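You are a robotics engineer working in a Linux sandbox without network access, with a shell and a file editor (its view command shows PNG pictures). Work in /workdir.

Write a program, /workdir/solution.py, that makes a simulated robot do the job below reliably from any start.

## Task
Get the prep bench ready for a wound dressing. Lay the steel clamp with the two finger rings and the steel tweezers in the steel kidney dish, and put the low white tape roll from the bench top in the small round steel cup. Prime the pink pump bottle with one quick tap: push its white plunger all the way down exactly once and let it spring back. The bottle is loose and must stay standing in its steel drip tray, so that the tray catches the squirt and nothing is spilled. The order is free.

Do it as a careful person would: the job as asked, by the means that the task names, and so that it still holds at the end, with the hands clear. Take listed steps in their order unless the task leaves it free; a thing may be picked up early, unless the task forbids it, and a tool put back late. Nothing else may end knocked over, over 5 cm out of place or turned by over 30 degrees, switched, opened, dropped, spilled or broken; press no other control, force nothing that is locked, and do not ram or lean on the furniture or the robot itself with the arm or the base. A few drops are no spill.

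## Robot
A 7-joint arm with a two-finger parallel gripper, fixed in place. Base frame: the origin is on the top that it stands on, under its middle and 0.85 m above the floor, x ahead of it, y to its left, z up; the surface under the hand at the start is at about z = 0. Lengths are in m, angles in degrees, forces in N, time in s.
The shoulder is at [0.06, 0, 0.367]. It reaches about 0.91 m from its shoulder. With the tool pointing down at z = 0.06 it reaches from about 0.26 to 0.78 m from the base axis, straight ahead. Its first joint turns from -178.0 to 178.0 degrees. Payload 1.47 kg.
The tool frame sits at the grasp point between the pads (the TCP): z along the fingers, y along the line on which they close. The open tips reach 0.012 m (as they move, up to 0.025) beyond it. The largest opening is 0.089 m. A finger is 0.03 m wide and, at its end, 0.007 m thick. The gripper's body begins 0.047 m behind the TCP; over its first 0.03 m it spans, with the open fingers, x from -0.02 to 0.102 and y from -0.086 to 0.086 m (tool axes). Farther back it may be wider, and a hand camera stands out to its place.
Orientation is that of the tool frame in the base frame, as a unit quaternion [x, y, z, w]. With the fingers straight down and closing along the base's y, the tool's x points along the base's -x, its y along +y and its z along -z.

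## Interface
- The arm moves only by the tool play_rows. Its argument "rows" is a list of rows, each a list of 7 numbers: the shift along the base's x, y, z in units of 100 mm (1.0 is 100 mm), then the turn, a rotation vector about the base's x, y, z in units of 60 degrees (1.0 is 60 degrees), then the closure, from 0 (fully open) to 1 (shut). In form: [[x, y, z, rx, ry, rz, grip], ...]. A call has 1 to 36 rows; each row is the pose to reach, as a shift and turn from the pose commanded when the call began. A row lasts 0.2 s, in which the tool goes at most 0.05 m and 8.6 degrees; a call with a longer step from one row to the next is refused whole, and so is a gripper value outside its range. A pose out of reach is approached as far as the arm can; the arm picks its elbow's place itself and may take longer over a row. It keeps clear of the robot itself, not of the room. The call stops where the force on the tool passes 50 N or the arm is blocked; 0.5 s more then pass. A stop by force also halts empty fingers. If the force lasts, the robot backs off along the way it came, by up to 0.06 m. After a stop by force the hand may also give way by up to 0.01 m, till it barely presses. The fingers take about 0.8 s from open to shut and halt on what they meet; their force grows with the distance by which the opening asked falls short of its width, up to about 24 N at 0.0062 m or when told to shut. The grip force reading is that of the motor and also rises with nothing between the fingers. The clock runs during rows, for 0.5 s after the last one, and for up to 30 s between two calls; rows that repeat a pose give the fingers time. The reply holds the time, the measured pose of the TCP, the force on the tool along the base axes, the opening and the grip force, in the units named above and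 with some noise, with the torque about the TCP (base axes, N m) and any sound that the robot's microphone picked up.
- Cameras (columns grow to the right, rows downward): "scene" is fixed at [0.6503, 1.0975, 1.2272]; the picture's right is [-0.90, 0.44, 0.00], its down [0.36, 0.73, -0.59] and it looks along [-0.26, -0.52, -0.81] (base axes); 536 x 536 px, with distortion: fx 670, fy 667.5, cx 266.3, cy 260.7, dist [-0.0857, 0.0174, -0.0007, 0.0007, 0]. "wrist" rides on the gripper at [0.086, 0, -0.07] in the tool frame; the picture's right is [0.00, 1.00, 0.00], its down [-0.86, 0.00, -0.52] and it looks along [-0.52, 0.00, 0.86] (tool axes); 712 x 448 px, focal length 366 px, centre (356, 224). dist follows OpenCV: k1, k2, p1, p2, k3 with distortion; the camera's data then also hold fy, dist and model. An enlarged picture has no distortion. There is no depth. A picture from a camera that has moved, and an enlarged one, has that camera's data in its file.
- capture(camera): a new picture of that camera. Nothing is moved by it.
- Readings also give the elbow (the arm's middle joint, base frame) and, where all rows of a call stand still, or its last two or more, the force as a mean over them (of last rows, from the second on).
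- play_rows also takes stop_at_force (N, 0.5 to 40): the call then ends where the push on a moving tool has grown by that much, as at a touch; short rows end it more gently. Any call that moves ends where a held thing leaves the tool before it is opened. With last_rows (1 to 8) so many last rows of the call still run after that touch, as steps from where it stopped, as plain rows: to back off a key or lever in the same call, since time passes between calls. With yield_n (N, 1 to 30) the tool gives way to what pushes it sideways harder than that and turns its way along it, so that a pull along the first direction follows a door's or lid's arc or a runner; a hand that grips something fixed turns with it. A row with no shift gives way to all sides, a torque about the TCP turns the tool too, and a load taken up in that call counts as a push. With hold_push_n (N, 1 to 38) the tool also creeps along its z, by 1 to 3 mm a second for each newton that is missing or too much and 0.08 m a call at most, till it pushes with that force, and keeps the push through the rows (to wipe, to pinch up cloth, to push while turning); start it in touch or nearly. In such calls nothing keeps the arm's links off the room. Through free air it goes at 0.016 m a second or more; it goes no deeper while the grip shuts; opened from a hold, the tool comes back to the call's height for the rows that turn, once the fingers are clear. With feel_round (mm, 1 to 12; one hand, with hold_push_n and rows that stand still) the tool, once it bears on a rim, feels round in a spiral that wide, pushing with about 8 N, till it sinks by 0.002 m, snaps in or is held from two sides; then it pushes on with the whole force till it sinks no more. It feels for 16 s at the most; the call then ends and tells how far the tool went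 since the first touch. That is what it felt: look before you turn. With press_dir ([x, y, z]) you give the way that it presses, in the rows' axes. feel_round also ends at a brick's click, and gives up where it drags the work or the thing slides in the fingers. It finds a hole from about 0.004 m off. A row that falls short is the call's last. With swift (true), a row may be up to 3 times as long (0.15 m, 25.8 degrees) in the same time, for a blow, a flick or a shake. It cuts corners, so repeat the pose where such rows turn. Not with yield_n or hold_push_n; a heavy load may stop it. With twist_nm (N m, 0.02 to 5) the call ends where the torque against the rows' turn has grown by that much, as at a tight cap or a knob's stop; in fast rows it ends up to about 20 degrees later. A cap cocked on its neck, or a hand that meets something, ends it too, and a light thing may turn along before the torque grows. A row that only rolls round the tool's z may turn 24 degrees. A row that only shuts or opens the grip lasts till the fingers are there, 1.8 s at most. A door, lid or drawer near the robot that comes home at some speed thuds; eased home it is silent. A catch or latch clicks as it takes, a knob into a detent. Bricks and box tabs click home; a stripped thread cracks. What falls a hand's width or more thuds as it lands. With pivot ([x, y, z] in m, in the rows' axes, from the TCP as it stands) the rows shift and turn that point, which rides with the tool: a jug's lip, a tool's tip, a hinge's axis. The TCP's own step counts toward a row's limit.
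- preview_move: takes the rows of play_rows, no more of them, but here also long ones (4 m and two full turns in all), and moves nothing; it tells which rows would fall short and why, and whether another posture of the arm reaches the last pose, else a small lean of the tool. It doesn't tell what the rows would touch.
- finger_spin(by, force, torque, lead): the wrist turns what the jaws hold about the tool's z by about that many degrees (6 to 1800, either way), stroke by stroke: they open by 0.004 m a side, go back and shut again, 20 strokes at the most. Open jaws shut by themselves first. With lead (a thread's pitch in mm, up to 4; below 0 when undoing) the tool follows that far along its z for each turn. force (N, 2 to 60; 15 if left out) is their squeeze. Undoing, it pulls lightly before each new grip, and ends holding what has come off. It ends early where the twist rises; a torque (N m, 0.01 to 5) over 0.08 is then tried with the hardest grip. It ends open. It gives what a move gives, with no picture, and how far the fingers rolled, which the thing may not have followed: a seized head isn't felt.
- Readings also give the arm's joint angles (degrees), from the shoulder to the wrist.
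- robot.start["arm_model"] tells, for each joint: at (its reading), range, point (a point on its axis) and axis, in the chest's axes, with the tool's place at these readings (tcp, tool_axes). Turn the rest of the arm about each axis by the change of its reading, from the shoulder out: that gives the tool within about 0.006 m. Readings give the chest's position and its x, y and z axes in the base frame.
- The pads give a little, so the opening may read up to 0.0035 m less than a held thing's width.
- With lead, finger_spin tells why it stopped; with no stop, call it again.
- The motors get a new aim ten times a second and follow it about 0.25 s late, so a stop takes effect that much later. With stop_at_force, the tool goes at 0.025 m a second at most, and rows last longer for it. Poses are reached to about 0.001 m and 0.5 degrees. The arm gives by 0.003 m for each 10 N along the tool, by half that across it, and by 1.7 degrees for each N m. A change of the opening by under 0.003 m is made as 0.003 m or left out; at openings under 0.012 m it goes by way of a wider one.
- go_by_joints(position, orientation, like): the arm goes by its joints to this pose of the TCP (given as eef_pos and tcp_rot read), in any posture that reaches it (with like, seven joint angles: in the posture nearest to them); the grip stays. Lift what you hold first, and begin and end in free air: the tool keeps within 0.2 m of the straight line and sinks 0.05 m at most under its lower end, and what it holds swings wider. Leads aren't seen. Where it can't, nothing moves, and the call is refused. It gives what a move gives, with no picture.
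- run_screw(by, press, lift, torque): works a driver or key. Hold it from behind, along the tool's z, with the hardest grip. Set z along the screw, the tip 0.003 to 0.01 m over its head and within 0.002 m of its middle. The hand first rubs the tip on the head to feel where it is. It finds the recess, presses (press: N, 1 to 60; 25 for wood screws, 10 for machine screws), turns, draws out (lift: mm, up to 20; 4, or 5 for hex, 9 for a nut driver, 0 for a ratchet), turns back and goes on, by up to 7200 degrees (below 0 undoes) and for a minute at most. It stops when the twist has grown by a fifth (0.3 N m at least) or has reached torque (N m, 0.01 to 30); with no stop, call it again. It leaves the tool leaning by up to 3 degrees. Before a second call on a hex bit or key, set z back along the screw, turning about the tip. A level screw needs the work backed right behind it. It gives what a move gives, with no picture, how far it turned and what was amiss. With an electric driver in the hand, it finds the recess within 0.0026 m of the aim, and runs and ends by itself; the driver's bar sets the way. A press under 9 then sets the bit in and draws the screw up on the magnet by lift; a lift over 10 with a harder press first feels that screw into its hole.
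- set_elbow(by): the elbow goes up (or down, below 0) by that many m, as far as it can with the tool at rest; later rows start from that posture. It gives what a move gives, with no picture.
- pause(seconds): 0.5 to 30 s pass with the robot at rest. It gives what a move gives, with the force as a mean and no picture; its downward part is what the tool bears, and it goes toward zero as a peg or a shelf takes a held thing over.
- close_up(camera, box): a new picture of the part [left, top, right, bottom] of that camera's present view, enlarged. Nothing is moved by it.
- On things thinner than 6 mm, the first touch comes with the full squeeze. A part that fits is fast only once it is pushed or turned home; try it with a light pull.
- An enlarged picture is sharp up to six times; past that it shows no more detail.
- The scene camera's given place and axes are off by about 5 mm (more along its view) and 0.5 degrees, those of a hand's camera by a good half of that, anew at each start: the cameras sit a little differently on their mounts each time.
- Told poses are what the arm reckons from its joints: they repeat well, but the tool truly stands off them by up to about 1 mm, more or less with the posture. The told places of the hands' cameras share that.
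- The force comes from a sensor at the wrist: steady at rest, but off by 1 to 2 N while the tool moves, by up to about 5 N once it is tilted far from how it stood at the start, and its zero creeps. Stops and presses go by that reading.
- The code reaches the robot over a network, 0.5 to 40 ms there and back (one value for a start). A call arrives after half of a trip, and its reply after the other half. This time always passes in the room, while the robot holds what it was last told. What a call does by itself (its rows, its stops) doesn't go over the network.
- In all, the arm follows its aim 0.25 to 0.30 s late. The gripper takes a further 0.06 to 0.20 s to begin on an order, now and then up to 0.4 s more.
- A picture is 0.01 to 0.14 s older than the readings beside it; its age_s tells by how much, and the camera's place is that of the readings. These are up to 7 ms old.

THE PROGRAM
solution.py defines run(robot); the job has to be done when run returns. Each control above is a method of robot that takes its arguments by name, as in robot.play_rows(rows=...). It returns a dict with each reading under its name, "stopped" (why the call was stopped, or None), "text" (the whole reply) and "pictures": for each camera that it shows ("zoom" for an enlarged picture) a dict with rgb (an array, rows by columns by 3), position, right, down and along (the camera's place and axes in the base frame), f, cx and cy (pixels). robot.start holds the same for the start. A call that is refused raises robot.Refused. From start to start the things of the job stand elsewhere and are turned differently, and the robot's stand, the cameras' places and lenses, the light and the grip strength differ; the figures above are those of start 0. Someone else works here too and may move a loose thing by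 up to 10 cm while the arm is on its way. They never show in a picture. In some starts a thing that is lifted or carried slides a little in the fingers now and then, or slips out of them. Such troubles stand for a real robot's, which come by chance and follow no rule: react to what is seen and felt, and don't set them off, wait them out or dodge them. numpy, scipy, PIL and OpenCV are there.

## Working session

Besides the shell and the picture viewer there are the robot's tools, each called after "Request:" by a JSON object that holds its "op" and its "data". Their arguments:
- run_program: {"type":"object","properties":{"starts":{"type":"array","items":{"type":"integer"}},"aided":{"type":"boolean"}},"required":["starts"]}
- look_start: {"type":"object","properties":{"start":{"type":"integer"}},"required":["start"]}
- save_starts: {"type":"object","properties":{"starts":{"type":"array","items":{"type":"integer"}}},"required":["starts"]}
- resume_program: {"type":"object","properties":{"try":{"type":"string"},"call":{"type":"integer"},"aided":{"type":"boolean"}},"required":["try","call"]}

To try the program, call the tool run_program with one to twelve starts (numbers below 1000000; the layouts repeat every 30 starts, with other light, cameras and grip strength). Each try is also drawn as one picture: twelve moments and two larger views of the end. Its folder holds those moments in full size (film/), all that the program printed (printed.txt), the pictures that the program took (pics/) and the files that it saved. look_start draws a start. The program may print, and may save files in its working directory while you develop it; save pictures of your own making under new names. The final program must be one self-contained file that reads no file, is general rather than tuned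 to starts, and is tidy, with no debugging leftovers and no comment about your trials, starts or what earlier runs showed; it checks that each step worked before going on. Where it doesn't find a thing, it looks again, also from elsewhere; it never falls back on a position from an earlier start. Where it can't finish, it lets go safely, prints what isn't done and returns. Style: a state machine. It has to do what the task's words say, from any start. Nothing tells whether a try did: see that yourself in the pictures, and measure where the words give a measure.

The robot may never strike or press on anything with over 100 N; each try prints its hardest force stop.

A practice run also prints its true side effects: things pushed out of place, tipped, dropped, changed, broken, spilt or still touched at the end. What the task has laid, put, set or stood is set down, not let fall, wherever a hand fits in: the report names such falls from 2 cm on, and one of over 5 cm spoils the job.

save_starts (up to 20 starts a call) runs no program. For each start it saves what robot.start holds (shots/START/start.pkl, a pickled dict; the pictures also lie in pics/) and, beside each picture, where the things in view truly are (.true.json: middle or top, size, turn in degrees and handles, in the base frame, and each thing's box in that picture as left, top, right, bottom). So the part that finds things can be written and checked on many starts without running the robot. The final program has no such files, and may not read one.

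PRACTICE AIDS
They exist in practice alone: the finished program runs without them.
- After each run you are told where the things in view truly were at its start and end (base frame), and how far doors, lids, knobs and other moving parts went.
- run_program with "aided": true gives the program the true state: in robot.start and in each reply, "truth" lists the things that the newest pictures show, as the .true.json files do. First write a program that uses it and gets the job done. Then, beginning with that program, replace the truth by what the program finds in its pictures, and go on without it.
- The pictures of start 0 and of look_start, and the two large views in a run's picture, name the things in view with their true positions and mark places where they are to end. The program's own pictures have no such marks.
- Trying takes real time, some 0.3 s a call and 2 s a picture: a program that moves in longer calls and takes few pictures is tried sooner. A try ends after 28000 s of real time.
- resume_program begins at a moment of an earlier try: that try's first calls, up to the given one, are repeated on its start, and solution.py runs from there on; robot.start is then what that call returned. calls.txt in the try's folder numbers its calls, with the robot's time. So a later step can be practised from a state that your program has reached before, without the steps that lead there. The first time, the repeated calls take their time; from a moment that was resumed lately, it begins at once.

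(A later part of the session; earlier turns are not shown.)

```bash
cd /workdir && cat src/30_vision.py src/35_stereo.py
```

```text
# ---------------------------------------------------------------- pictures

FAINT_EDGE = 0.004  # change of log brightness per cell that barely counts as an edge
GOOD_IN_GOAL = {TWEEZERS: 0.25, CLAMP: 0.52, TAPE: 0.6}  # the least scores for things that lie on steel


class View:
    """A picture with its camera.  `usable` is zero where the hand is in the way."""

    def __init__(self, picture):
        self.rgb = np.ascontiguousarray(picture["rgb"], dtype=np.uint8)
        self.position = np.asarray(picture["position"], float)
        self.axes = np.array([picture["right"], picture["down"], picture["along"]], float)
        self.focal = np.array([picture["f"], picture.get("fy", picture["f"])])
        self.centre = np.array([picture["cx"], picture["cy"]]) - 0.5
        self.distortion = picture.get("dist")
        self.size = np.array(self.rgb.shape[1::-1])
        self.usable = np.ones(self.rgb.shape[:2], np.uint8)

    @cached_property
    def colours(self):
        """The picture, scaled so that its large pale surfaces have the colour (1, 1, 1)."""
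        pixels = self.rgb[::4, ::4].reshape(-1, 3)
        by_paleness = pixels[np.argsort(pixels.min(1))]
        return np.float32(self.rgb / (np.median(by_paleness[-len(pixels) // 3:], axis=0) + 1))

    def project(self, points):
        """Pixel places of base-frame points; those out of sight land far outside."""
        local = (np.asarray(points) - self.position) @ self.axes.T
        x, y = np.moveaxis(local[..., :2] / np.maximum(local[..., 2:], 1e-3), -1, 0)
        if self.distortion is not None:
            k1, k2, p1, p2, k3 = self.distortion
            r2 = np.minimum(x * x + y * y, 1.2)
            bend = 1 + r2 * (k1 + r2 * (k2 + r2 * k3))
            x, y = (x * bend + 2 * p1 * x * y + p2 * (r2 + 2 * x * x),
                    y * bend + 2 * p2 * x * y + p1 * (r2 + 2 * y * y))
        return np.clip(np.stack([x, y], -1) * self.focal + self.centre, -1e4, 1e4)

    def shows(self, points):
        """Which points are in the picture, and hidden by neither the hand nor the robot's stand."""
        usable = ndimage.map_coordinates(self.usable, self.project(points).T[::-1], order=0)
        return (usable > 0) & ~behind_stand(points, self.position)

    def grain(self, point):
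        """The width that one pixel covers at this point."""
        return max((point - self.position) @ self.axes[2], 0.05) / self.focal[0]

    def onto(self, points, level):
        """Where the lines of sight through the points cross a level, as x + iy."""
        rays = points - self.position
        flat = self.position + rays * ((level - self.position[2]) / rays[..., 2:])
        return flat[..., 0] + 1j * flat[..., 1]


class TopView:
    """A square of a picture redrawn from straight above, as maps of its edges and colours."""

    def __init__(self, view, centre, reach, cell):
        self.view, self.level, self.cell = view, centre[2], cell
        self.corner = complex(centre[0] - reach, centre[1] - reach)
        steps = np.arange(int(2 * reach / cell) + 1) * cell
        x, y = np.meshgrid(self.corner.real + steps, self.corner.imag + steps)
        pixels = view.project(np.stack([x, y, np.full_like(x, self.level)], -1)).astype(np.float32)
        smooth = cv2.GaussianBlur(view.colours, (0, 0), np.clip(0.4 * cell / view.grain(centre), 0.5, 3))
        rgb = cv2.remap(smooth, pixels, None, cv2.INTER_LINEAR, borderMode=cv2.BORDER_REPLICATE)
        seen = cv2.remap(view.usable, pixels, None, cv2.INTER_NEAREST).astype(np.float32)

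        shade = cv2.GaussianBlur(np.log(rgb.mean(-1) + 0.15), (0, 0), 0.7)
        slope = (cv2.Scharr(shade, -1, 1, 0) + 1j * cv2.Scharr(shade, -1, 0, 1)) / 32
        steepness = np.abs(slope) + 1e-6
        slope *= np.maximum(0, 1 - cv2.GaussianBlur(steepness, (0, 0), 2.5) / steepness)  # drops soft shadows
        energy = cv2.GaussianBlur(np.abs(slope) ** 2, (0, 0), 0.8)
        uphill = ndimage.gaussian_filter(slope, 0.6)

        brightest = rgb.max(-1) + 0.01
        grey = np.clip((rgb.min(-1) / brightest - 0.78) / 0.08, 0, 1)
        light = np.clip((brightest - 0.4) / 0.15, 0, 1)
        even = 1 / (1 + energy / (3 * FAINT_EDGE) ** 2)
        red, green, blue = np.moveaxis(rgb, -1, 0)
        layers = {
            Cue.EDGE: ndimage.gaussian_filter(slope ** 2, 0.8) / (energy + FAINT_EDGE ** 2),
            Cue.RIM: uphill / np.hypot(np.abs(uphill), FAINT_EDGE),
            Cue.PLAIN: np.minimum.reduce([grey, light, even]),
            Cue.DARK: np.clip((0.7 - brightest) / 0.2, 0, 1),
            Cue.PINK: (red > 1.3 * green) & (blue > 0.95 * green) & (red > 1.15 * blue),
        }
        self.layers = {cue: layer * seen for cue, layer in layers.items()}

    def stamp(self, mark, poses):
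        """The cells that a mark covers at these poses, and what is expected there, as complex numbers."""
        cells, onward = ((self.view.onto(moved(poses, points), self.level) - self.corner) / self.cell
                         for points in (mark.points, mark.points + mark.tangents))
        outward = -1j * (onward - cells) / np.abs(onward - cells)
        return cells, outward ** {Cue.EDGE: 2, Cue.RIM: 1}.get(mark.cue, 0) * mark.weight / len(mark.points)

    def score(self, shape, poses):
        """How well the shape fits at each pose: 1 at best, and less by the weight of each mark that fails."""
        score = 1
        for mark in shape.marks:
            cells, expected = self.stamp(mark, poses)
            found = ndimage.map_coordinates(self.layers[mark.cue], [cells.imag, cells.real], order=1)
            score = score + np.minimum(0, (found * expected.conj()).real.sum(-1) - max(0, mark.weight))
        return score

    def sweep(self, shape, foot, radius):
        """Rough sightings of the shape within a radius, from trying all places and turns."""
        side = len(self.layers[Cue.EDGE])
        size = fft.next_fast_len(side)
        middle = (complex(*foot[:2]) - self.corner) / self.cell
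        spectra = {mark.cue: fft.fft2(np.complex64(self.layers[mark.cue]), (size, size)) for mark in shape.marks}
        turns, scores = np.arange(0, 360, 360 if shape.is_round else 4), []
        for turn in turns:
            stamps = {cue: np.zeros((size, size), np.complex64) for cue in spectra}
            for mark in shape.marks:
                cells, expected = self.stamp(mark, frame(foot, turn * UP))
                cells = np.round(cells - middle)
                np.add.at(stamps[mark.cue], (cells.imag.astype(int) % size, cells.real.astype(int) % size), expected)
            product = sum(spectra[cue] * fft.fft2(stamp).conj() for cue, stamp in stamps.items())
            scores.append(fft.ifft2(product).real[:side, :side].copy())
        best, best_turn = np.max(scores, 0), turns[np.argmax(scores, 0)]
        sightings = []
        for row, column in np.argwhere(best == ndimage.maximum_filter(best, 13)):
            place = self.corner + complex(column, row) * self.cell
            if abs(place - complex(*foot[:2])) < radius and best[row, column] > 0.1:
                pose = frame((place.real, place.imag, foot[2]), best_turn[row, column] * UP)
                sightings.append(Sighting(pose, best[row, column]))
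        return sightings


def top_view(view, shape, foot, radius, cell):
    """A top view wide enough for the shape to stand anywhere within a radius, no finer than the picture."""
    centre = foot + shape.level * UP
    span = np.abs(view.onto(foot + shape.points, centre[2]) - complex(*foot[:2])).max()
    return TopView(view, centre, radius + min(span, 0.2), max(cell, 0.7 * view.grain(centre)))


def refine(view, shape, pose):
    """Slide and turn a rough pose until the outline fits best."""
    nudges = np.array(list(itertools.product((0, -1, 1), (0, -1, 1), (0,) if shape.is_round else (0, -1, 1))))
    lever = length(shape.points[:, :2]).max()
    for cell in (1.5 * MM, 0.7 * MM):
        top = top_view(view, shape, origin(pose), 0.015, cell)
        step = 2 * top.cell
        for _ in range(24):
            trials = pose @ frame(nudges * (step, step, 0), nudges * UP * np.degrees(step / lever))
            scores = top.score(shape, trials)
            pose = trials[scores.argmax()]
            if scores.argmax() == 0:
                step /= 2
                if step < top.cell / 5:
                    break
    return Sighting(pose, scores.max())


def find(view, shape, feet, radius, count=4):
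    """Sightings of a shape that stands within a radius of one of the points `feet`, best first."""
    rough = []
    for foot in np.atleast_2d(feet):
        if view.shows(foot + circle(radius / 2, shape.level)[::6]).any():
            rough += top_view(view, shape, foot, radius, 1.5 * MM).sweep(shape, foot, radius)
    return distinct(refine(view, shape, sighting.pose) for sighting in distinct(rough, count))


def distinct(sightings, count=None):
    """The best sightings, best first, without repeats of the same place."""
    kept = []
    for sighting in sorted(sightings, key=lambda sighting: -sighting.score):
        if len(kept) != count and all(length(origin(sighting.pose - other.pose)) > 0.01 for other in kept):
            kept.append(sighting)
    return kept


def confirm(view, shape, pose):
    """The pose as put right by the part of the outline that is seen from above, or None if the thing isn't there."""
    points = shape.outline().points
    rays = view.position - moved(pose, points)
    seen = view.shows(moved(pose, points)) & (rays[:, 2] > 0.4 * length(rays))
    if seen.mean() < 0.1:
        return pose
    sighting = refine(view, shape.outline(seen), pose)
    strayed = length(moved(sighting.pose - pose, points[seen])).mean()
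    SAY("   confirm", shape.name, round(seen.mean(), 2), round(sighting.score, 2), round(strayed * 1000, 1))
    if sighting.score < 0.42 or strayed > 0.012:
        return None
    return sighting.pose if seen.mean() > 0.45 else pose


def overlaps(view, points, others):
    """Whether most of the points are seen within the outline of the other points, or just beside it."""
    flat, region = (view.onto(some, 0)[:, None].view(float) for some in (points, others))
    return np.mean(beyond(region, flat) < 0.008) > 0.6


def lies_in(view, shape, goal, goal_pose):
    """Whether the thing is seen lying within the walls of its goal."""
    walls = moved(goal_pose, goal.body[goal.body[:, 2] < 0.03])[:, :2]
    sightings = find(view, shape if shape.is_round else shape.outline(), origin(goal_pose) + 5 * MM * UP, 0.03, 6)
    SAY("   lies_in", shape.name, [(round(s.score, 2), round(beyond(walls, moved(s.pose, shape.body)).max() * 1000)) for s in sightings[:3]])
    return any(sighting.score > GOOD_IN_GOAL[shape] and beyond(walls, moved(sighting.pose, shape.body)).max() < 4 * MM
               for sighting in sightings)


def likeliest(sightings_by_view, refuted):
    """The pose with the most support over all views, less for each time that nothing was found there."""
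    def support(pose):
        def is_near(other):
            return length(origin(other - pose)) < 0.035
        scores = [max([0] + [s.score for s in sightings if is_near(s.pose)]) for sightings in sightings_by_view]
        return sum(score ** 2 for score in scores) / 3 ** sum(map(is_near, refuted))

    return max((s.pose for sightings in sightings_by_view for s in sightings), key=support, default=None)


def SAY(*a): pass


def standing_points(views):
    """Points on whatever stands on the bench beside the robot, by a plane sweep over views from nearby places."""
    main, window = views[0], (7, 7)
    width, height = main.size // 2
    details, masks = [], []
    for view in views:
        grey = np.log(cv2.resize(view.rgb, (width, height), interpolation=cv2.INTER_AREA).mean(-1, np.float32) + 25)
        details.append(cv2.GaussianBlur(grey, (0, 0), 0.6) - cv2.GaussianBlur(grey, (0, 0), 2))
        masks.append(cv2.erode(view.usable, np.ones((15, 15)), borderValue=0)[::2, ::2])
    pixels = np.dstack(np.meshgrid(np.arange(width), np.arange(height))) * 2 + 0.5
    rays = np.dstack([(pixels - main.centre) / main.focal, np.ones((height, width))]) @ main.axes
    corners = np.array([(0, 0), (width - 1, 0), (width - 1, height - 1), (0, height - 1)])
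    nearness = np.arange(0.3, 9.0, 0.08)
    power = cv2.blur(details[0] ** 2, window)
    likeness = np.ones((len(nearness), height, width), np.float32)
    for layer, near in zip(likeness, nearness):
        plane = main.position + rays[corners[:, 1], corners[:, 0]] / near
        for view, detail, mask in list(zip(views, details, masks))[1:]:
            warp = cv2.getPerspectiveTransform(np.float32((view.project(plane) - 0.5) / 2), np.float32(corners))
            other = cv2.warpPerspective(detail, warp, (width, height))
            match = 2 * cv2.blur(other * details[0], window) / (power + cv2.blur(other ** 2, window) + 1e-5)
            np.minimum(layer, match * cv2.warpPerspective(mask, warp, (width, height)), out=layer)
    best = likeness.argmax(0)
    elsewhere = np.abs(np.arange(len(nearness))[:, None, None] - best) > 4
    sure = (likeness.max(0) > 0.8) & (likeness.max(0) - (likeness * elsewhere).max(0) > 0.2) & (masks[0] > 0)
    sure &= details[0] ** 2 > 0.8 * power
    points = main.position + rays[sure] / nearness[best[sure], None]
    points = points[points[:, 2] > 0.018]
    points = points[~behind_stand(points + 0.15 * (points - main.position), main.position, 8 * MM)]
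    return points[cKDTree(points).query_ball_point(points, 0.012, return_length=True) >= 12]
```

```bash
cd /workdir && cat src/40_robot.py src/50_arm.py src/55_grips.py
```

```text
# ---------------------------------------------------------------- the robot

SHOULDER = np.array([0.06, 0.0, 0.367])
WRIST = np.array([[0.0, 0.0, -0.247]])         # in the tool frame, as are the next three
CAMERA = np.array([[0.086, 0.0, -0.07]])
GAZE = np.array([[-0.39, 0.0, 0.92]])          # a line of sight that passes the fingers
SIDE_GAZES = np.array([[-0.36, -0.45, 0.82], [-0.36, 0.45, 0.82]])  # these also pass what the fingers hold
FULL_OPENING = 0.089
FINGER_WIDTH = 0.03
PLATE_LOW, PLATE_HIGH = np.array([-0.14, -0.122, 0.072]), np.array([0.131, 0.215, 0.102])
COLUMNS = [((0.0, 0.0), 0.105, 0.075), ((0.06, 0.0), 0.06, 0.43), ((-0.11, 0.172), 0.035, 1.5)]  # place, radius, top


def tip_reach(opening):
    """How far the fingertips stand out beyond the TCP; they swing forward as they shut."""
    return np.interp(opening, (0, 0.022, 0.036, 0.049, 0.067, 0.089), (24.6, 25.3, 24.5, 22.9, 19.4, 12.2)) * MM


def tip_height(pose, opening):
    """The height of the fingertips' lower corners."""
    return moved(pose, np.array([(side * FINGER_WIDTH / 2, 0, tip_reach(opening)) for side in (-1, 1)]))[:, 2].min()


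def finger_balls(opening):
    """Balls (x, y, z, radius) in the tool frame that fill the fingers and their links."""
    finger = [(x, 3.5, -4, 4) for x in (-11.5, 0, 11.5)] + [(x, 7, z, 8) for x in (-8, 8) for z in (-16, -28, -40)]
    finger = np.array(finger + [(0, 14, -52, 15), (0, 38, -67, 14)]) * MM + (0, opening / 2, tip_reach(opening), 0)
    return np.vstack([finger, finger * (1, -1, 1, 1)])


BODY_BALLS = np.array([(0, -30, -70, 27), (0, 0, -70, 27), (0, 30, -70, 27), (0, -20, -105, 35), (0, 20, -105, 35),
                       (0, 0, -140, 48), (0, 0, -185, 50), (0, 0, -245, 55), (-45, 0, -102, 26),
                       (91, 0, -85, 21), (60, 0, -110, 12)]) * MM


def hand_turn(yaw, pitch=0.0, roll=0.0):
    """The tool pointing down with its camera towards `yaw`; pitch swings the fingers to the camera's side."""
    yaw, pitch, roll = np.broadcast_arrays(yaw, pitch, roll)
    lean = np.stack([roll, -pitch, np.zeros_like(roll)], -1)
    return frame(turn=np.multiply.outer(yaw, UP)) @ frame(turn=lean) @ frame(turn=(180, 0, 0))


def hand_angles(pose, last_joint):
    """The yaw, pitch and roll for hand_turn, with the yaw wound up the way that the last joint is."""
    fingers = pose[:3, 2]
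    axis = np.cross(-UP, fingers)
    lean = axis / max(length(axis), 1e-9) * np.degrees(np.arctan2(length(axis), -fingers[2]))
    about = heading(moved(pose, WRIST)[0] - SHOULDER) - np.clip(last_joint, -60, 60)
    yaw = about + wrapped(heading((frame(turn=-lean) @ pose)[:3, 0]) - about)
    roll, pitch, _ = moved(frame(turn=-yaw * UP), lean[None])[0]
    return np.array([yaw, -pitch, roll])


def stand_distance(points):
    """The distance from each point to the robot's plate, foot, trunk and mast."""
    distance = length(np.maximum(0, np.maximum(PLATE_LOW - points, points - PLATE_HIGH)))
    for place, radius, top in COLUMNS:
        beside = np.maximum(0, length(points[..., :2] - place) - radius)
        distance = np.minimum(distance, np.hypot(beside, np.maximum(0, points[..., 2] - top)))
    return distance


def behind_stand(points, camera, margin=0.0):
    """Which points the robot's stand, grown by a margin, hides from a camera."""
    rays = (camera - points) / length(camera - points)[:, None]
    return (stand_distance(points + np.multiply.outer(np.arange(0, 0.3, 0.01), rays)) <= margin).any(0)


class Kinematics:
    """Postures with the elbow up, from the arm model that the robot gives."""

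    def __init__(self, start):
        model, chest = start["arm_model"], np.array(start["chest position"])
        self.zero, self.limits = np.array(model["at"]), np.array(model["range"])
        self.points, self.axes = np.array(model["point"]) + chest, np.array(model["axis"])
        self.tool = frame(model["tcp"] + chest)
        self.tool[:3, :3] = np.array(model["tool_axes"]).T

    def forward(self, angles):
        link, points, axes = frame(np.zeros((len(angles), 3))), [], []
        for point, axis, turn in zip(self.points, self.axes, (angles - self.zero).T):
            points.append(moved(link, point[None])[:, 0])
            axes.append(link[:, :3, :3] @ axis)
            link = link @ frame(point, np.outer(turn, axis)) @ frame(-point)
        return link @ self.tool, np.stack(points, 1), np.stack(axes, 1)

    def solve(self, poses):
        """Joint angles and joint places for a stack of poses, and which of them are reached."""
        outward = heading(moved(poses, WRIST)[:, 0] - SHOULDER)
        angles = np.tile([0.0, 10, 0, 120, 0, 50, 0], (len(poses), 1))
        angles[:, 0], angles[:, 6] = outward, wrapped(outward - heading(poses[:, :3, 0]))
        willing = np.array([1, 1, 0.15, 1, 0.7, 1, 1])
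        for _ in range(16):
            tool, points, axes = self.forward(angles)
            error = np.hstack([origin(poses) - origin(tool), 0.3 * np.radians(turn_between(tool, poses))])
            rates = np.concatenate([np.cross(axes, origin(tool)[:, None] - points), 0.3 * axes], 2) * willing[:, None]
            pull = np.linalg.solve(np.swapaxes(rates, 1, 2) @ rates + 1e-4 * np.eye(6), error[..., None])
            step = np.degrees(rates @ pull)[..., 0] * willing
            angles += step / np.maximum(1, np.abs(step).max(1, keepdims=True) / 20)
        angles[:, 6] = wrapped(angles[:, 6])
        within = (angles > self.limits[:, 0] + 4) & (angles < self.limits[:, 1] - 4)
        return angles, points, within[:, :6].all(1) & (length(error) < 1 * MM) & (angles[:, 3] > 38)


TOUCH_FORCE, TAP_FORCE = 3.5, 40  # N


class Setback(Exception):
    """A step did not work out."""


@dataclass
class Load:
    """A thing in the fingers: its pose in the tool frame, and the opening at which it was gripped."""
    shape: Shape
    seat: np.ndarray
    width: float
    setbacks: int = 0


def hand_balls(opening, load=None):
    balls = [finger_balls(opening), BODY_BALLS]
    if load:
        balls.append(np.insert(moved(load.seat, load.shape.body[::2]), 3, 4 * MM, axis=1))
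    return np.vstack(balls)


def straight(start, end, step):
    """Poses along the straight way, at most a step and a few degrees apart."""
    shift, turn = origin(end) - origin(start), turn_between(start, end)
    count = int(max(length(shift) / step, length(turn) / 6)) + 1
    shares = np.arange(1, count + 1)[:, None] / count
    return frame(origin(start) + shares * shift, shares * turn) @ frame(-origin(start)) @ start


class Arm:
    """The robot's controls in terms of poses."""

    ROWS_PER_CALL = 36

    def __init__(self, robot):
        self.robot, self.reading = robot, robot.start
        self.opening = FULL_OPENING
        self.load = None

    @property
    def pose(self):
        return frame(self.reading["eef_pos"], Rotation.from_quat(self.reading["tcp_rot"]).as_rotvec(degrees=True))

    @property
    def joints(self):
        return self.reading["joint angles"]

    @property
    def width(self):
        return self.reading["gripper_width"]

    @property
    def force(self):
        return self.reading["ft_force"][2]

    @property
    def balls(self):
        return hand_balls(self.width, self.load)

    def rows(self, poses):
        closure = np.full(len(poses), 1 - self.opening / FULL_OPENING)
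        return np.column_stack([origin(poses - self.pose) / 0.1, turn_between(self.pose, poses) / 60, closure]).tolist()

    def can_follow(self, poses):
        some = poses[np.unique(np.linspace(0, len(poses) - 1, self.ROWS_PER_CALL).round().astype(int))]
        return "would fall short" not in self.robot.preview_move(rows=self.rows(some))["text"]

    def play(self, poses, **options):
        """Run through the poses; gives the reason if the arm was stopped on the way."""
        for first in range(0, len(poses), self.ROWS_PER_CALL):
            rows = self.rows(poses[first:first + self.ROWS_PER_CALL])
            self.reading = self.robot.play_rows(rows=rows, **options)
            if self.reading["stopped"]:
                break
        return self.reading["stopped"]

    def follow(self, poses):
        if self.play(poses):
            raise Setback(self.reading["stopped"])
        if length(origin(self.pose) - origin(poses[-1])) > 0.01:
            raise Setback("the arm fell short of its aim")

    def glide(self, goal, step=0.02):
        self.follow(straight(self.pose, goal, step))

    def back_off(self):
        """Draw the hand back along its fingers, or straight up if it holds something."""
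        self.play(straight(self.pose, raised(self.pose, 0.06) if self.load else self.pose @ frame(-0.06 * UP), 0.02))

    def feel_for(self, goal, overrun):
        """Go to a pose where a touch is due, and on downward; gives the height of the touch over that pose."""
        slow_from = raised(goal, 8 * MM)
        way = [straight(self.pose, slow_from, 5 * MM), straight(slow_from, raised(goal, -overrun), 1.3 * MM)]
        touched = self.play(np.concatenate(way), stop_at_force=TOUCH_FORCE)
        return origin(self.pose)[2] - origin(goal)[2] if touched else -np.inf

    def tap(self, top, travel):
        """Push a plunger down in one stroke, harder than its spring, and come off it; gives the depth reached."""
        outward = (origin(top) - SHOULDER) * (1, 1, 0)
        sag = ((0.45 + 1.12 * outward @ outward) * UP + 0.24 * outward / length(outward)) * MM  # per newton
        stroke = origin(top) - travel * UP - TAP_FORCE * sag - origin(self.pose)
        stopped = self.play(straight(self.pose, frame(stroke) @ self.pose, 0.028), swift=True)
        bottom = origin(self.pose)
        SAY("   TAP", ((origin(self.pose) - origin(top)) * 1000).round(1), self.force, (stopped or "")[17:37])
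        lift = 0.05 * UP - (0 if stopped else stroke)
        self.play(frame([lift]) @ self.pose, swift=True)
        if stopped:  # a stopped arm has let up by the time of its reading, but the lift counts from where it was stopped
            bottom = origin(top) - travel * UP if "force" in stopped else origin(self.pose) - lift
        return origin(top)[2] - bottom[2]

    def set_opening(self, opening):
        self.opening = opening
        self.play(self.pose[None])

    def raise_elbow(self):
        if abs(self.joints[2]) > 12:
            self.reading = self.robot.set_elbow(by=0.3)

    def masked(self, view):
        """The view, with the hand and its load marked as in the way."""
        for centre, radius in zip(moved(self.pose, self.balls[:, :3]), self.balls[:, 3]):
            if (centre - view.position) @ view.axes[2] > 2 * radius:
                pixel = view.project(centre).round().astype(int)
                cv2.circle(view.usable, pixel, int((radius + 4 * MM) / view.grain(centre)), 0, -1)
        return view

    def picture(self, camera="wrist"):
        return self.masked(View(self.robot.capture(camera=camera)["pictures"][camera]))

    def panorama(self, camera, tiles):
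        """The camera's whole view in finer detail, put together from close-ups."""
        whole = self.robot.start["pictures"][camera]
        size = np.array(whole["rgb"].shape[1::-1])
        focal, centre = whole["f"] * tiles, np.array([whole["cx"], whole["cy"]]) * tiles
        canvas = np.zeros((size[1] * tiles, size[0] * tiles, 4), np.uint8)
        for tile in itertools.product(range(tiles), repeat=2):
            box = np.clip([size * tile / tiles - 8, size * np.add(tile, 1) / tiles + 8], 0, size)
            part = self.robot.close_up(camera=camera, box=box.astype(int).ravel().tolist())["pictures"]["zoom"]
            scale = focal / part["f"]
            warp = np.column_stack([scale * np.eye(2), centre - 0.5 - scale * View(part).centre])
            cv2.warpAffine(cv2.cvtColor(View(part).rgb, cv2.COLOR_RGB2RGBA), warp, canvas.shape[1::-1], canvas,
                           borderMode=cv2.BORDER_TRANSPARENT)
        view = View({**part, "rgb": canvas[..., :3], "f": focal, "cx": centre[0], "cy": centre[1]})
        view.usable = cv2.erode(canvas[..., 3] // 255, np.ones((9, 9)))
        return self.masked(view)


# ---------------------------------------------------------------- handling

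@dataclass
class Grip:
    """A place on a thing where the fingertips can pinch it, and the (yaw, pitch) that the hand may have there."""
    spot: tuple
    width: float
    stances: list
    skews: tuple = (0,)  # turns by which the shutting fingers may bring the thing into line
    cost: float = 0.0

    @property
    def opening(self):
        return self.width + 0.026

    def hold(self, yaw, pitch):
        """The hand's pose in the thing's frame.  A leaning hand pinches with the lower corners of its tips."""
        contact = np.array([-np.clip(pitch, -10, 10) * MM, 0, tip_reach(self.width)])
        pose = frame(self.spot) @ hand_turn(yaw, pitch) @ frame(-contact)
        return raised(pose, max(0, -tip_height(pose, self.opening)))


def stances(yaws, pitches=(0, -10, 10, -20, 20, -30, 30, -38, 40, 50)):
    return list(itertools.product(yaws, pitches))


def shank_grip(x, width, cost):
    return Grip((x, 0, 0), width, stances((0, 180)), (0, -10, 10, -20, 20), cost)


GRIPS = {
    CLAMP: [shank_grip(-0.014, 0.019, 0), shank_grip(0.035, 0.012, 4)],
    TWEEZERS: [shank_grip(x, 0.014 - abs(x) / 8, abs(x) * 50) for x in (0, -0.025, 0.025, -0.045, 0.05)],
    TAPE: [Grip((0, 0, 0.015), 0.044, stances(range(0, 360, 30)))],
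}
LAYS = {  # poses in the frame of the dish or the cup, each with a cost
    CLAMP: [(frame((way * 0.011, 0.007, 0.004), (0, 0, 90 - way * 86)) @ frame(turn=(0, tilt, 0)), abs(tilt) / 4)
            for way in (1, -1) for tilt in (0, -10, 10)],
    TWEEZERS: [(frame((0, -0.005, 0.004), (0, 0, yaw)) @ frame(turn=(0, tilt, 0)), abs(tilt) / 4)
               for yaw in (0, 180) for tilt in (0, -10, 10)],
    TAPE: [(frame((0, 0, 0.004), (0, 0, yaw)), 0) for yaw in range(0, 360, 30)],
}
HOOKS = {  # where the edge of the shut fingertips can catch a thing to draw it towards its +y side
    CLAMP: [(-0.028, 0, 0), (-0.0555, 0, 0)],
    TWEEZERS: [(x, -0.017, 0) for x in (0, -0.035, 0.035)],
    TAPE: [],
}
RELEASE = 0.008                  # the fingers open by this much to let go
RAKE_STROKE = 0.07
RAKE_COST, DETOUR_COST = 15, 20
PLUNGER_HEIGHT, PLUNGER_TRAVEL = 0.198, 0.018
```

```bash
cd /workdir && cat src/60_planner.py
```

```text
# ---------------------------------------------------------------- planning

HOVER = 0.075  # the hand lines up this far from where it is to work
EYE_HEIGHT = 0.38


@dataclass
class Option:
    """A pose to work at, the pose from which it is approached, and what speaks against it."""
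    final: np.ndarray
    hover: np.ndarray
    cost: float
    opening: float = FULL_OPENING
    load: Load = None


class Planner:
    """Knows where things stand, and chooses poses and routes that keep clear of them."""

    def __init__(self, start):
        self.kinematics = Kinematics(start)
        self.places = {}
        self.clutter = np.empty((0, 3))
        self.open_sky = np.vstack([circle(0.2, 0), circle(0.05, 0, *start["eef_pos"][:2])])[:, :2]

    def note(self, shape, pose):
        """Keep a thing's place.  No shelf is taken to hang over the things that can't be mistaken, or between them."""
        self.places[shape] = pose
        if not shape.has_lookalikes:
            self.open_sky = np.vstack([self.open_sky, circle(0.05, 0, *origin(pose)[:2])[:, :2]])
            self.open_sky = self.open_sky[ConvexHull(self.open_sky).vertices]

    def note_clutter(self, points, target):
        """Replace what was known round the target by newly measured points, less those on known things."""
        for shape, pose in self.places.items():
            body = moved(pose, shape.body)
            points = points[(beyond(body[:, :2], points) > 0.008) | (points[:, 2] > body[:, 2].max() + 0.03)]
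        self.clutter = np.vstack([self.clutter[length((self.clutter - target)[:, :2]) > 0.12], points])

    def strain(self, poses, balls, ignore=()):
        """How awkward or tight each pose is; infinite where the arm can't be there."""
        angles, joints, reached = self.kinematics.solve(poses)
        forearm = joints[:, 5:6] + np.linspace(0, 0.6, 4)[:, None] * (joints[:, 3:4] - joints[:, 5:6])
        centres = np.concatenate([moved(poses, balls[:, :3]), forearm], 1)
        radii = np.append(balls[:, 3], [0.05] * 4)
        solids = [moved(pose, shape.body) for shape, pose in self.places.items() if shape not in ignore]
        tree = cKDTree(np.vstack([self.clutter, *solids]))
        to_things = (tree.query(centres, distance_upper_bound=0.1)[0] - radii).min(1)
        to_stand = (stand_distance(centres) - radii).min(1)
        to_bench = (centres[..., 2] - radii)[:, radii > 0.01].min(1)
        overhang = (beyond(self.open_sky, centres) * (centres[..., 2] + radii > 0.42)).max(1)
        bend = np.abs(angles)
        awkward = [(bend[:, 6] - 145) / 15, (bend[:, 4] - 50) / 30, (bend[:, 3] - 160) / 8, (50 - bend[:, 3]) / 10,
                   (15 - angles[:, 5]) / 15, overhang / 0.015]
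        strain = sum(np.maximum(0, term) ** 2 for term in awkward)
        strain += sum(12 * np.exp(-gap / 0.008) for gap in (to_things, to_stand - 0.005, to_bench))
        return np.where(reached & (to_stand > 0.003) & (to_things > -0.002) & (to_bench > 0.002), strain, np.inf)

    def weighed(self, options, balls, ignore=()):
        """The options that the arm can take, with their strain added, best first."""
        if not options:
            return []
        poses = np.array([(option.final, option.hover) for option in options])
        strains = self.strain(poses.reshape(-1, 4, 4), balls, ignore).reshape(-1, 2).max(1)
        options = [replace(option, cost=option.cost + strain) for option, strain in zip(options, strains)]
        return sorted((option for option in options if option.cost < np.inf), key=lambda option: option.cost)

    def routes(self, arm, goal):
        """Clear ways from where the arm is to a pose, best first.  A way may begin in a tight place."""
        ends = np.array([polar(arm.pose, arm.joints[6]), polar(goal, self.kinematics.solve(goal[None])[0][0, 6])])
        ways = [arc(ends, lift, radius) for lift in (0, 0.06, 0.14, 0.25) for radius in (None, 0.3, 0.42, 0.55)]
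        strains = np.split(self.strain(np.concatenate(ways), arm.balls), np.cumsum([len(way) for way in ways]))
        costs = []
        for way, strain in zip(ways, strains):
            strain[:np.isfinite(strain).argmax()] = 200
            costs.append((strain + 1) @ (length(np.diff(origin(way), axis=0, prepend=[origin(arm.pose)])) + MM))
        return [ways[i] for i in np.argsort(costs) if costs[i] < np.inf]

    def vantage(self, number):
        """One of a series of patches of the bench to search: amid the known things, by the stand, and round about."""
        middle = np.append(self.open_sky[length(self.open_sky) > 0.21].mean(0), 0)
        around = middle + circle(0.15, 0)[[0, 24, 12, 36]]
        spots = [middle, 0.17 * middle / length(middle), *around[beyond(self.open_sky, around) == 0]]
        return spots[number % len(spots)] + circle(0.05, 0)

    def looks(self, points, load):
        """Poses from which the hand camera looks down at the points, past the stand and the hand's load."""
        target = points.mean(0)
        yaws, pitches = np.meshgrid(heading(target - SHOULDER) + np.arange(-150, 151, 30), np.arange(-30, 71, 10))
        options = []
        for turn in hand_turn(yaws.ravel(), pitches.ravel()):
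            for gaze in moved(turn, SIDE_GAZES if load else GAZE):
                camera = target + gaze * (EYE_HEIGHT - target[2] / 2) / gaze[2]
                pose = frame(camera) @ turn @ frame(-CAMERA[0])
                options.append(Option(pose, pose, 15 * (1 + gaze[2]) + 20 * behind_stand(points[::8], camera).mean()))
        return self.weighed(options, hand_balls(FULL_OPENING, load))

    def grasps(self, shape, goal):
        """Ways to grip a thing, weighed together with the way to set it down afterwards."""
        options = []
        for grip in GRIPS[shape]:
            holds = []
            for yaw, pitch in grip.stances:
                load = Load(shape, np.linalg.inv(grip.hold(yaw, pitch)), grip.width)
                for skew in grip.skews:
                    final = self.places[shape] @ grip.hold(yaw + skew, pitch)
                    cost = grip.cost + (pitch / 25) ** 2 + abs(skew) / 8
                    holds.append(Option(final, final @ frame(-HOVER * UP), cost, grip.opening, load))
            for option in self.weighed(holds, hand_balls(grip.opening), [shape])[:12]:
                onward = min([landing.cost for landing in self.landings(option.load, goal)] + [DETOUR_COST])
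                options.append(replace(option, cost=option.cost + onward))
        return options

    def rakes(self, shape):
        """Ways to hook a thing that lies under the robot's plate, so as to draw it out."""
        pose, options = self.places[shape], []
        level_with_plate = origin(pose) + PLATE_LOW[2] * UP
        for hook, side, skew, pitch in itertools.product(HOOKS[shape], (1, -1), range(-40, 41, 10), (-30, -38, -43)):
            spot = pose @ frame(np.multiply(hook, (1, side, 1)))
            final = spot @ hand_turn(90 * side + skew, pitch) @ frame((-FINGER_WIDTH / 2, 0, -tip_reach(0)))
            before, after = stand_distance(level_with_plate + [0 * UP, rake_stroke(final)])
            if before < 0.04 and after > before + 0.02:
                options.append(Option(final, final @ frame(-HOVER * UP), RAKE_COST + abs(skew) / 40, 0.0))
        return self.weighed(options, hand_balls(0), [shape])

    def landings(self, load, goal):
        """Ways to set a held thing down in its goal.  The fingers don't fit into the cup, so they stop at its rim."""
        options = []
        for lay, cost in LAYS[load.shape]:
            final = self.places[goal] @ lay @ np.linalg.inv(load.seat)
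            if goal is CUP:
                final = raised(final, CUP.level - tip_height(final, load.width))
            options.append(Option(final, raised(final, HOVER), cost))
        return self.weighed(options, hand_balls(load.width + RELEASE), [load.shape, CUP if goal is CUP else None])

    def detours(self, load, near):
        """Ways to set a held thing down on a free part of the bench, where an upright hand can take it again."""
        shifts = np.arange(-4, 5) * 0.05
        spots = np.array(list(itertools.product(near[0] + shifts, near[1] + shifts, [0])))
        bench = np.vstack([circle(0.05, 0), *(origin(pose) for pose in self.places.values())])
        options = []
        for spot, yaw in itertools.product(spots[beyond(bench[:, :2], spots) == 0], range(0, 360, 30)):
            final = frame(spot, yaw * UP) @ np.linalg.inv(load.seat)
            unhandy = ((length((spot - SHOULDER)[:2]) - 0.42) / 0.07) ** 2 + 5 * length(spot - near)
            options.append(Option(final, raised(final, 0.04), unhandy))
        balls = hand_balls(0.05, load)
        balls[:, 3] = np.maximum(balls[:, 3], 0.01)
        return self.weighed(options, balls, [load.shape])

    def taps(self):
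        """Poses with the shut fingertips resting on the middle of the plunger."""
        top = origin(self.places[PUMP]) + PLUNGER_HEIGHT * UP
        options = []
        for yaw, pitch in itertools.product(range(-60, 61, 20), range(15, 66, 5)):
            edge = np.array([-FINGER_WIDTH / 2, 0, tip_reach(0)])
            final = frame(top) @ hand_turn(heading(top - SHOULDER) + yaw, pitch) @ frame(-edge)
            options.append(Option(final, raised(final, 0.05), (yaw / 20) ** 2 + ((pitch - 35) / 15) ** 2, 0.0))
        return self.weighed(options, hand_balls(0), [PUMP])


def rake_stroke(pose):
    """The shift along the bench, towards the camera's side, by which a leaning hand draws a thing out."""
    towards = pose[:3, 0] * (1, 1, 0)
    return RAKE_STROKE * towards / length(towards)


def distance(pose, other):
    """How far apart two poses of the hand are, with the turn between them counted as a length."""
    return length(origin(pose - other)) + length(turn_between(pose, other)) * 1.5 * MM


def beyond(region, points):
    """How far each point lies outside the convex hull of a region, seen from above."""
    sides = ConvexHull(region).equations
    return np.maximum(0, (points[..., :2] @ sides[:, :2].T + sides[:, 2]).max(-1))


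def polar(pose, last_joint):
    """A pose as its distance, bearing and height from the shoulder, and the hand's yaw, pitch and roll."""
    offset = origin(pose) - SHOULDER
    return [length(offset[:2]), heading(offset), offset[2], *hand_angles(pose, last_joint)]


def arc(ends, lift, radius):
    """Poses along a smooth swing between two polar poses that rises first, and bends towards a radius if given."""
    guides = ends[[0, 0, 1, 1]]
    guides[1:3, 2] = ends[:, 2].max() + lift
    if radius:
        guides[1:3, 0] = radius
    for count in itertools.count(3, 2):
        t = (1 - np.cos(np.linspace(0.3, np.pi - 0.3, count)) / np.cos(0.3))[:, None] / 2
        reach, bearing, height, *angles = (((1, 3, 3, 1) * t ** (0, 1, 2, 3) * (1 - t) ** (3, 2, 1, 0)) @ guides).T
        places = np.column_stack([reach * np.cos(np.radians(bearing)), reach * np.sin(np.radians(bearing)), height])
        poses = frame(SHOULDER + places) @ hand_turn(*angles)
        if length(np.diff(places, axis=0)).max() < 0.04 and length(turn_between(poses[:-1], poses[1:])).max() < 8:
            return poses[1:]
```

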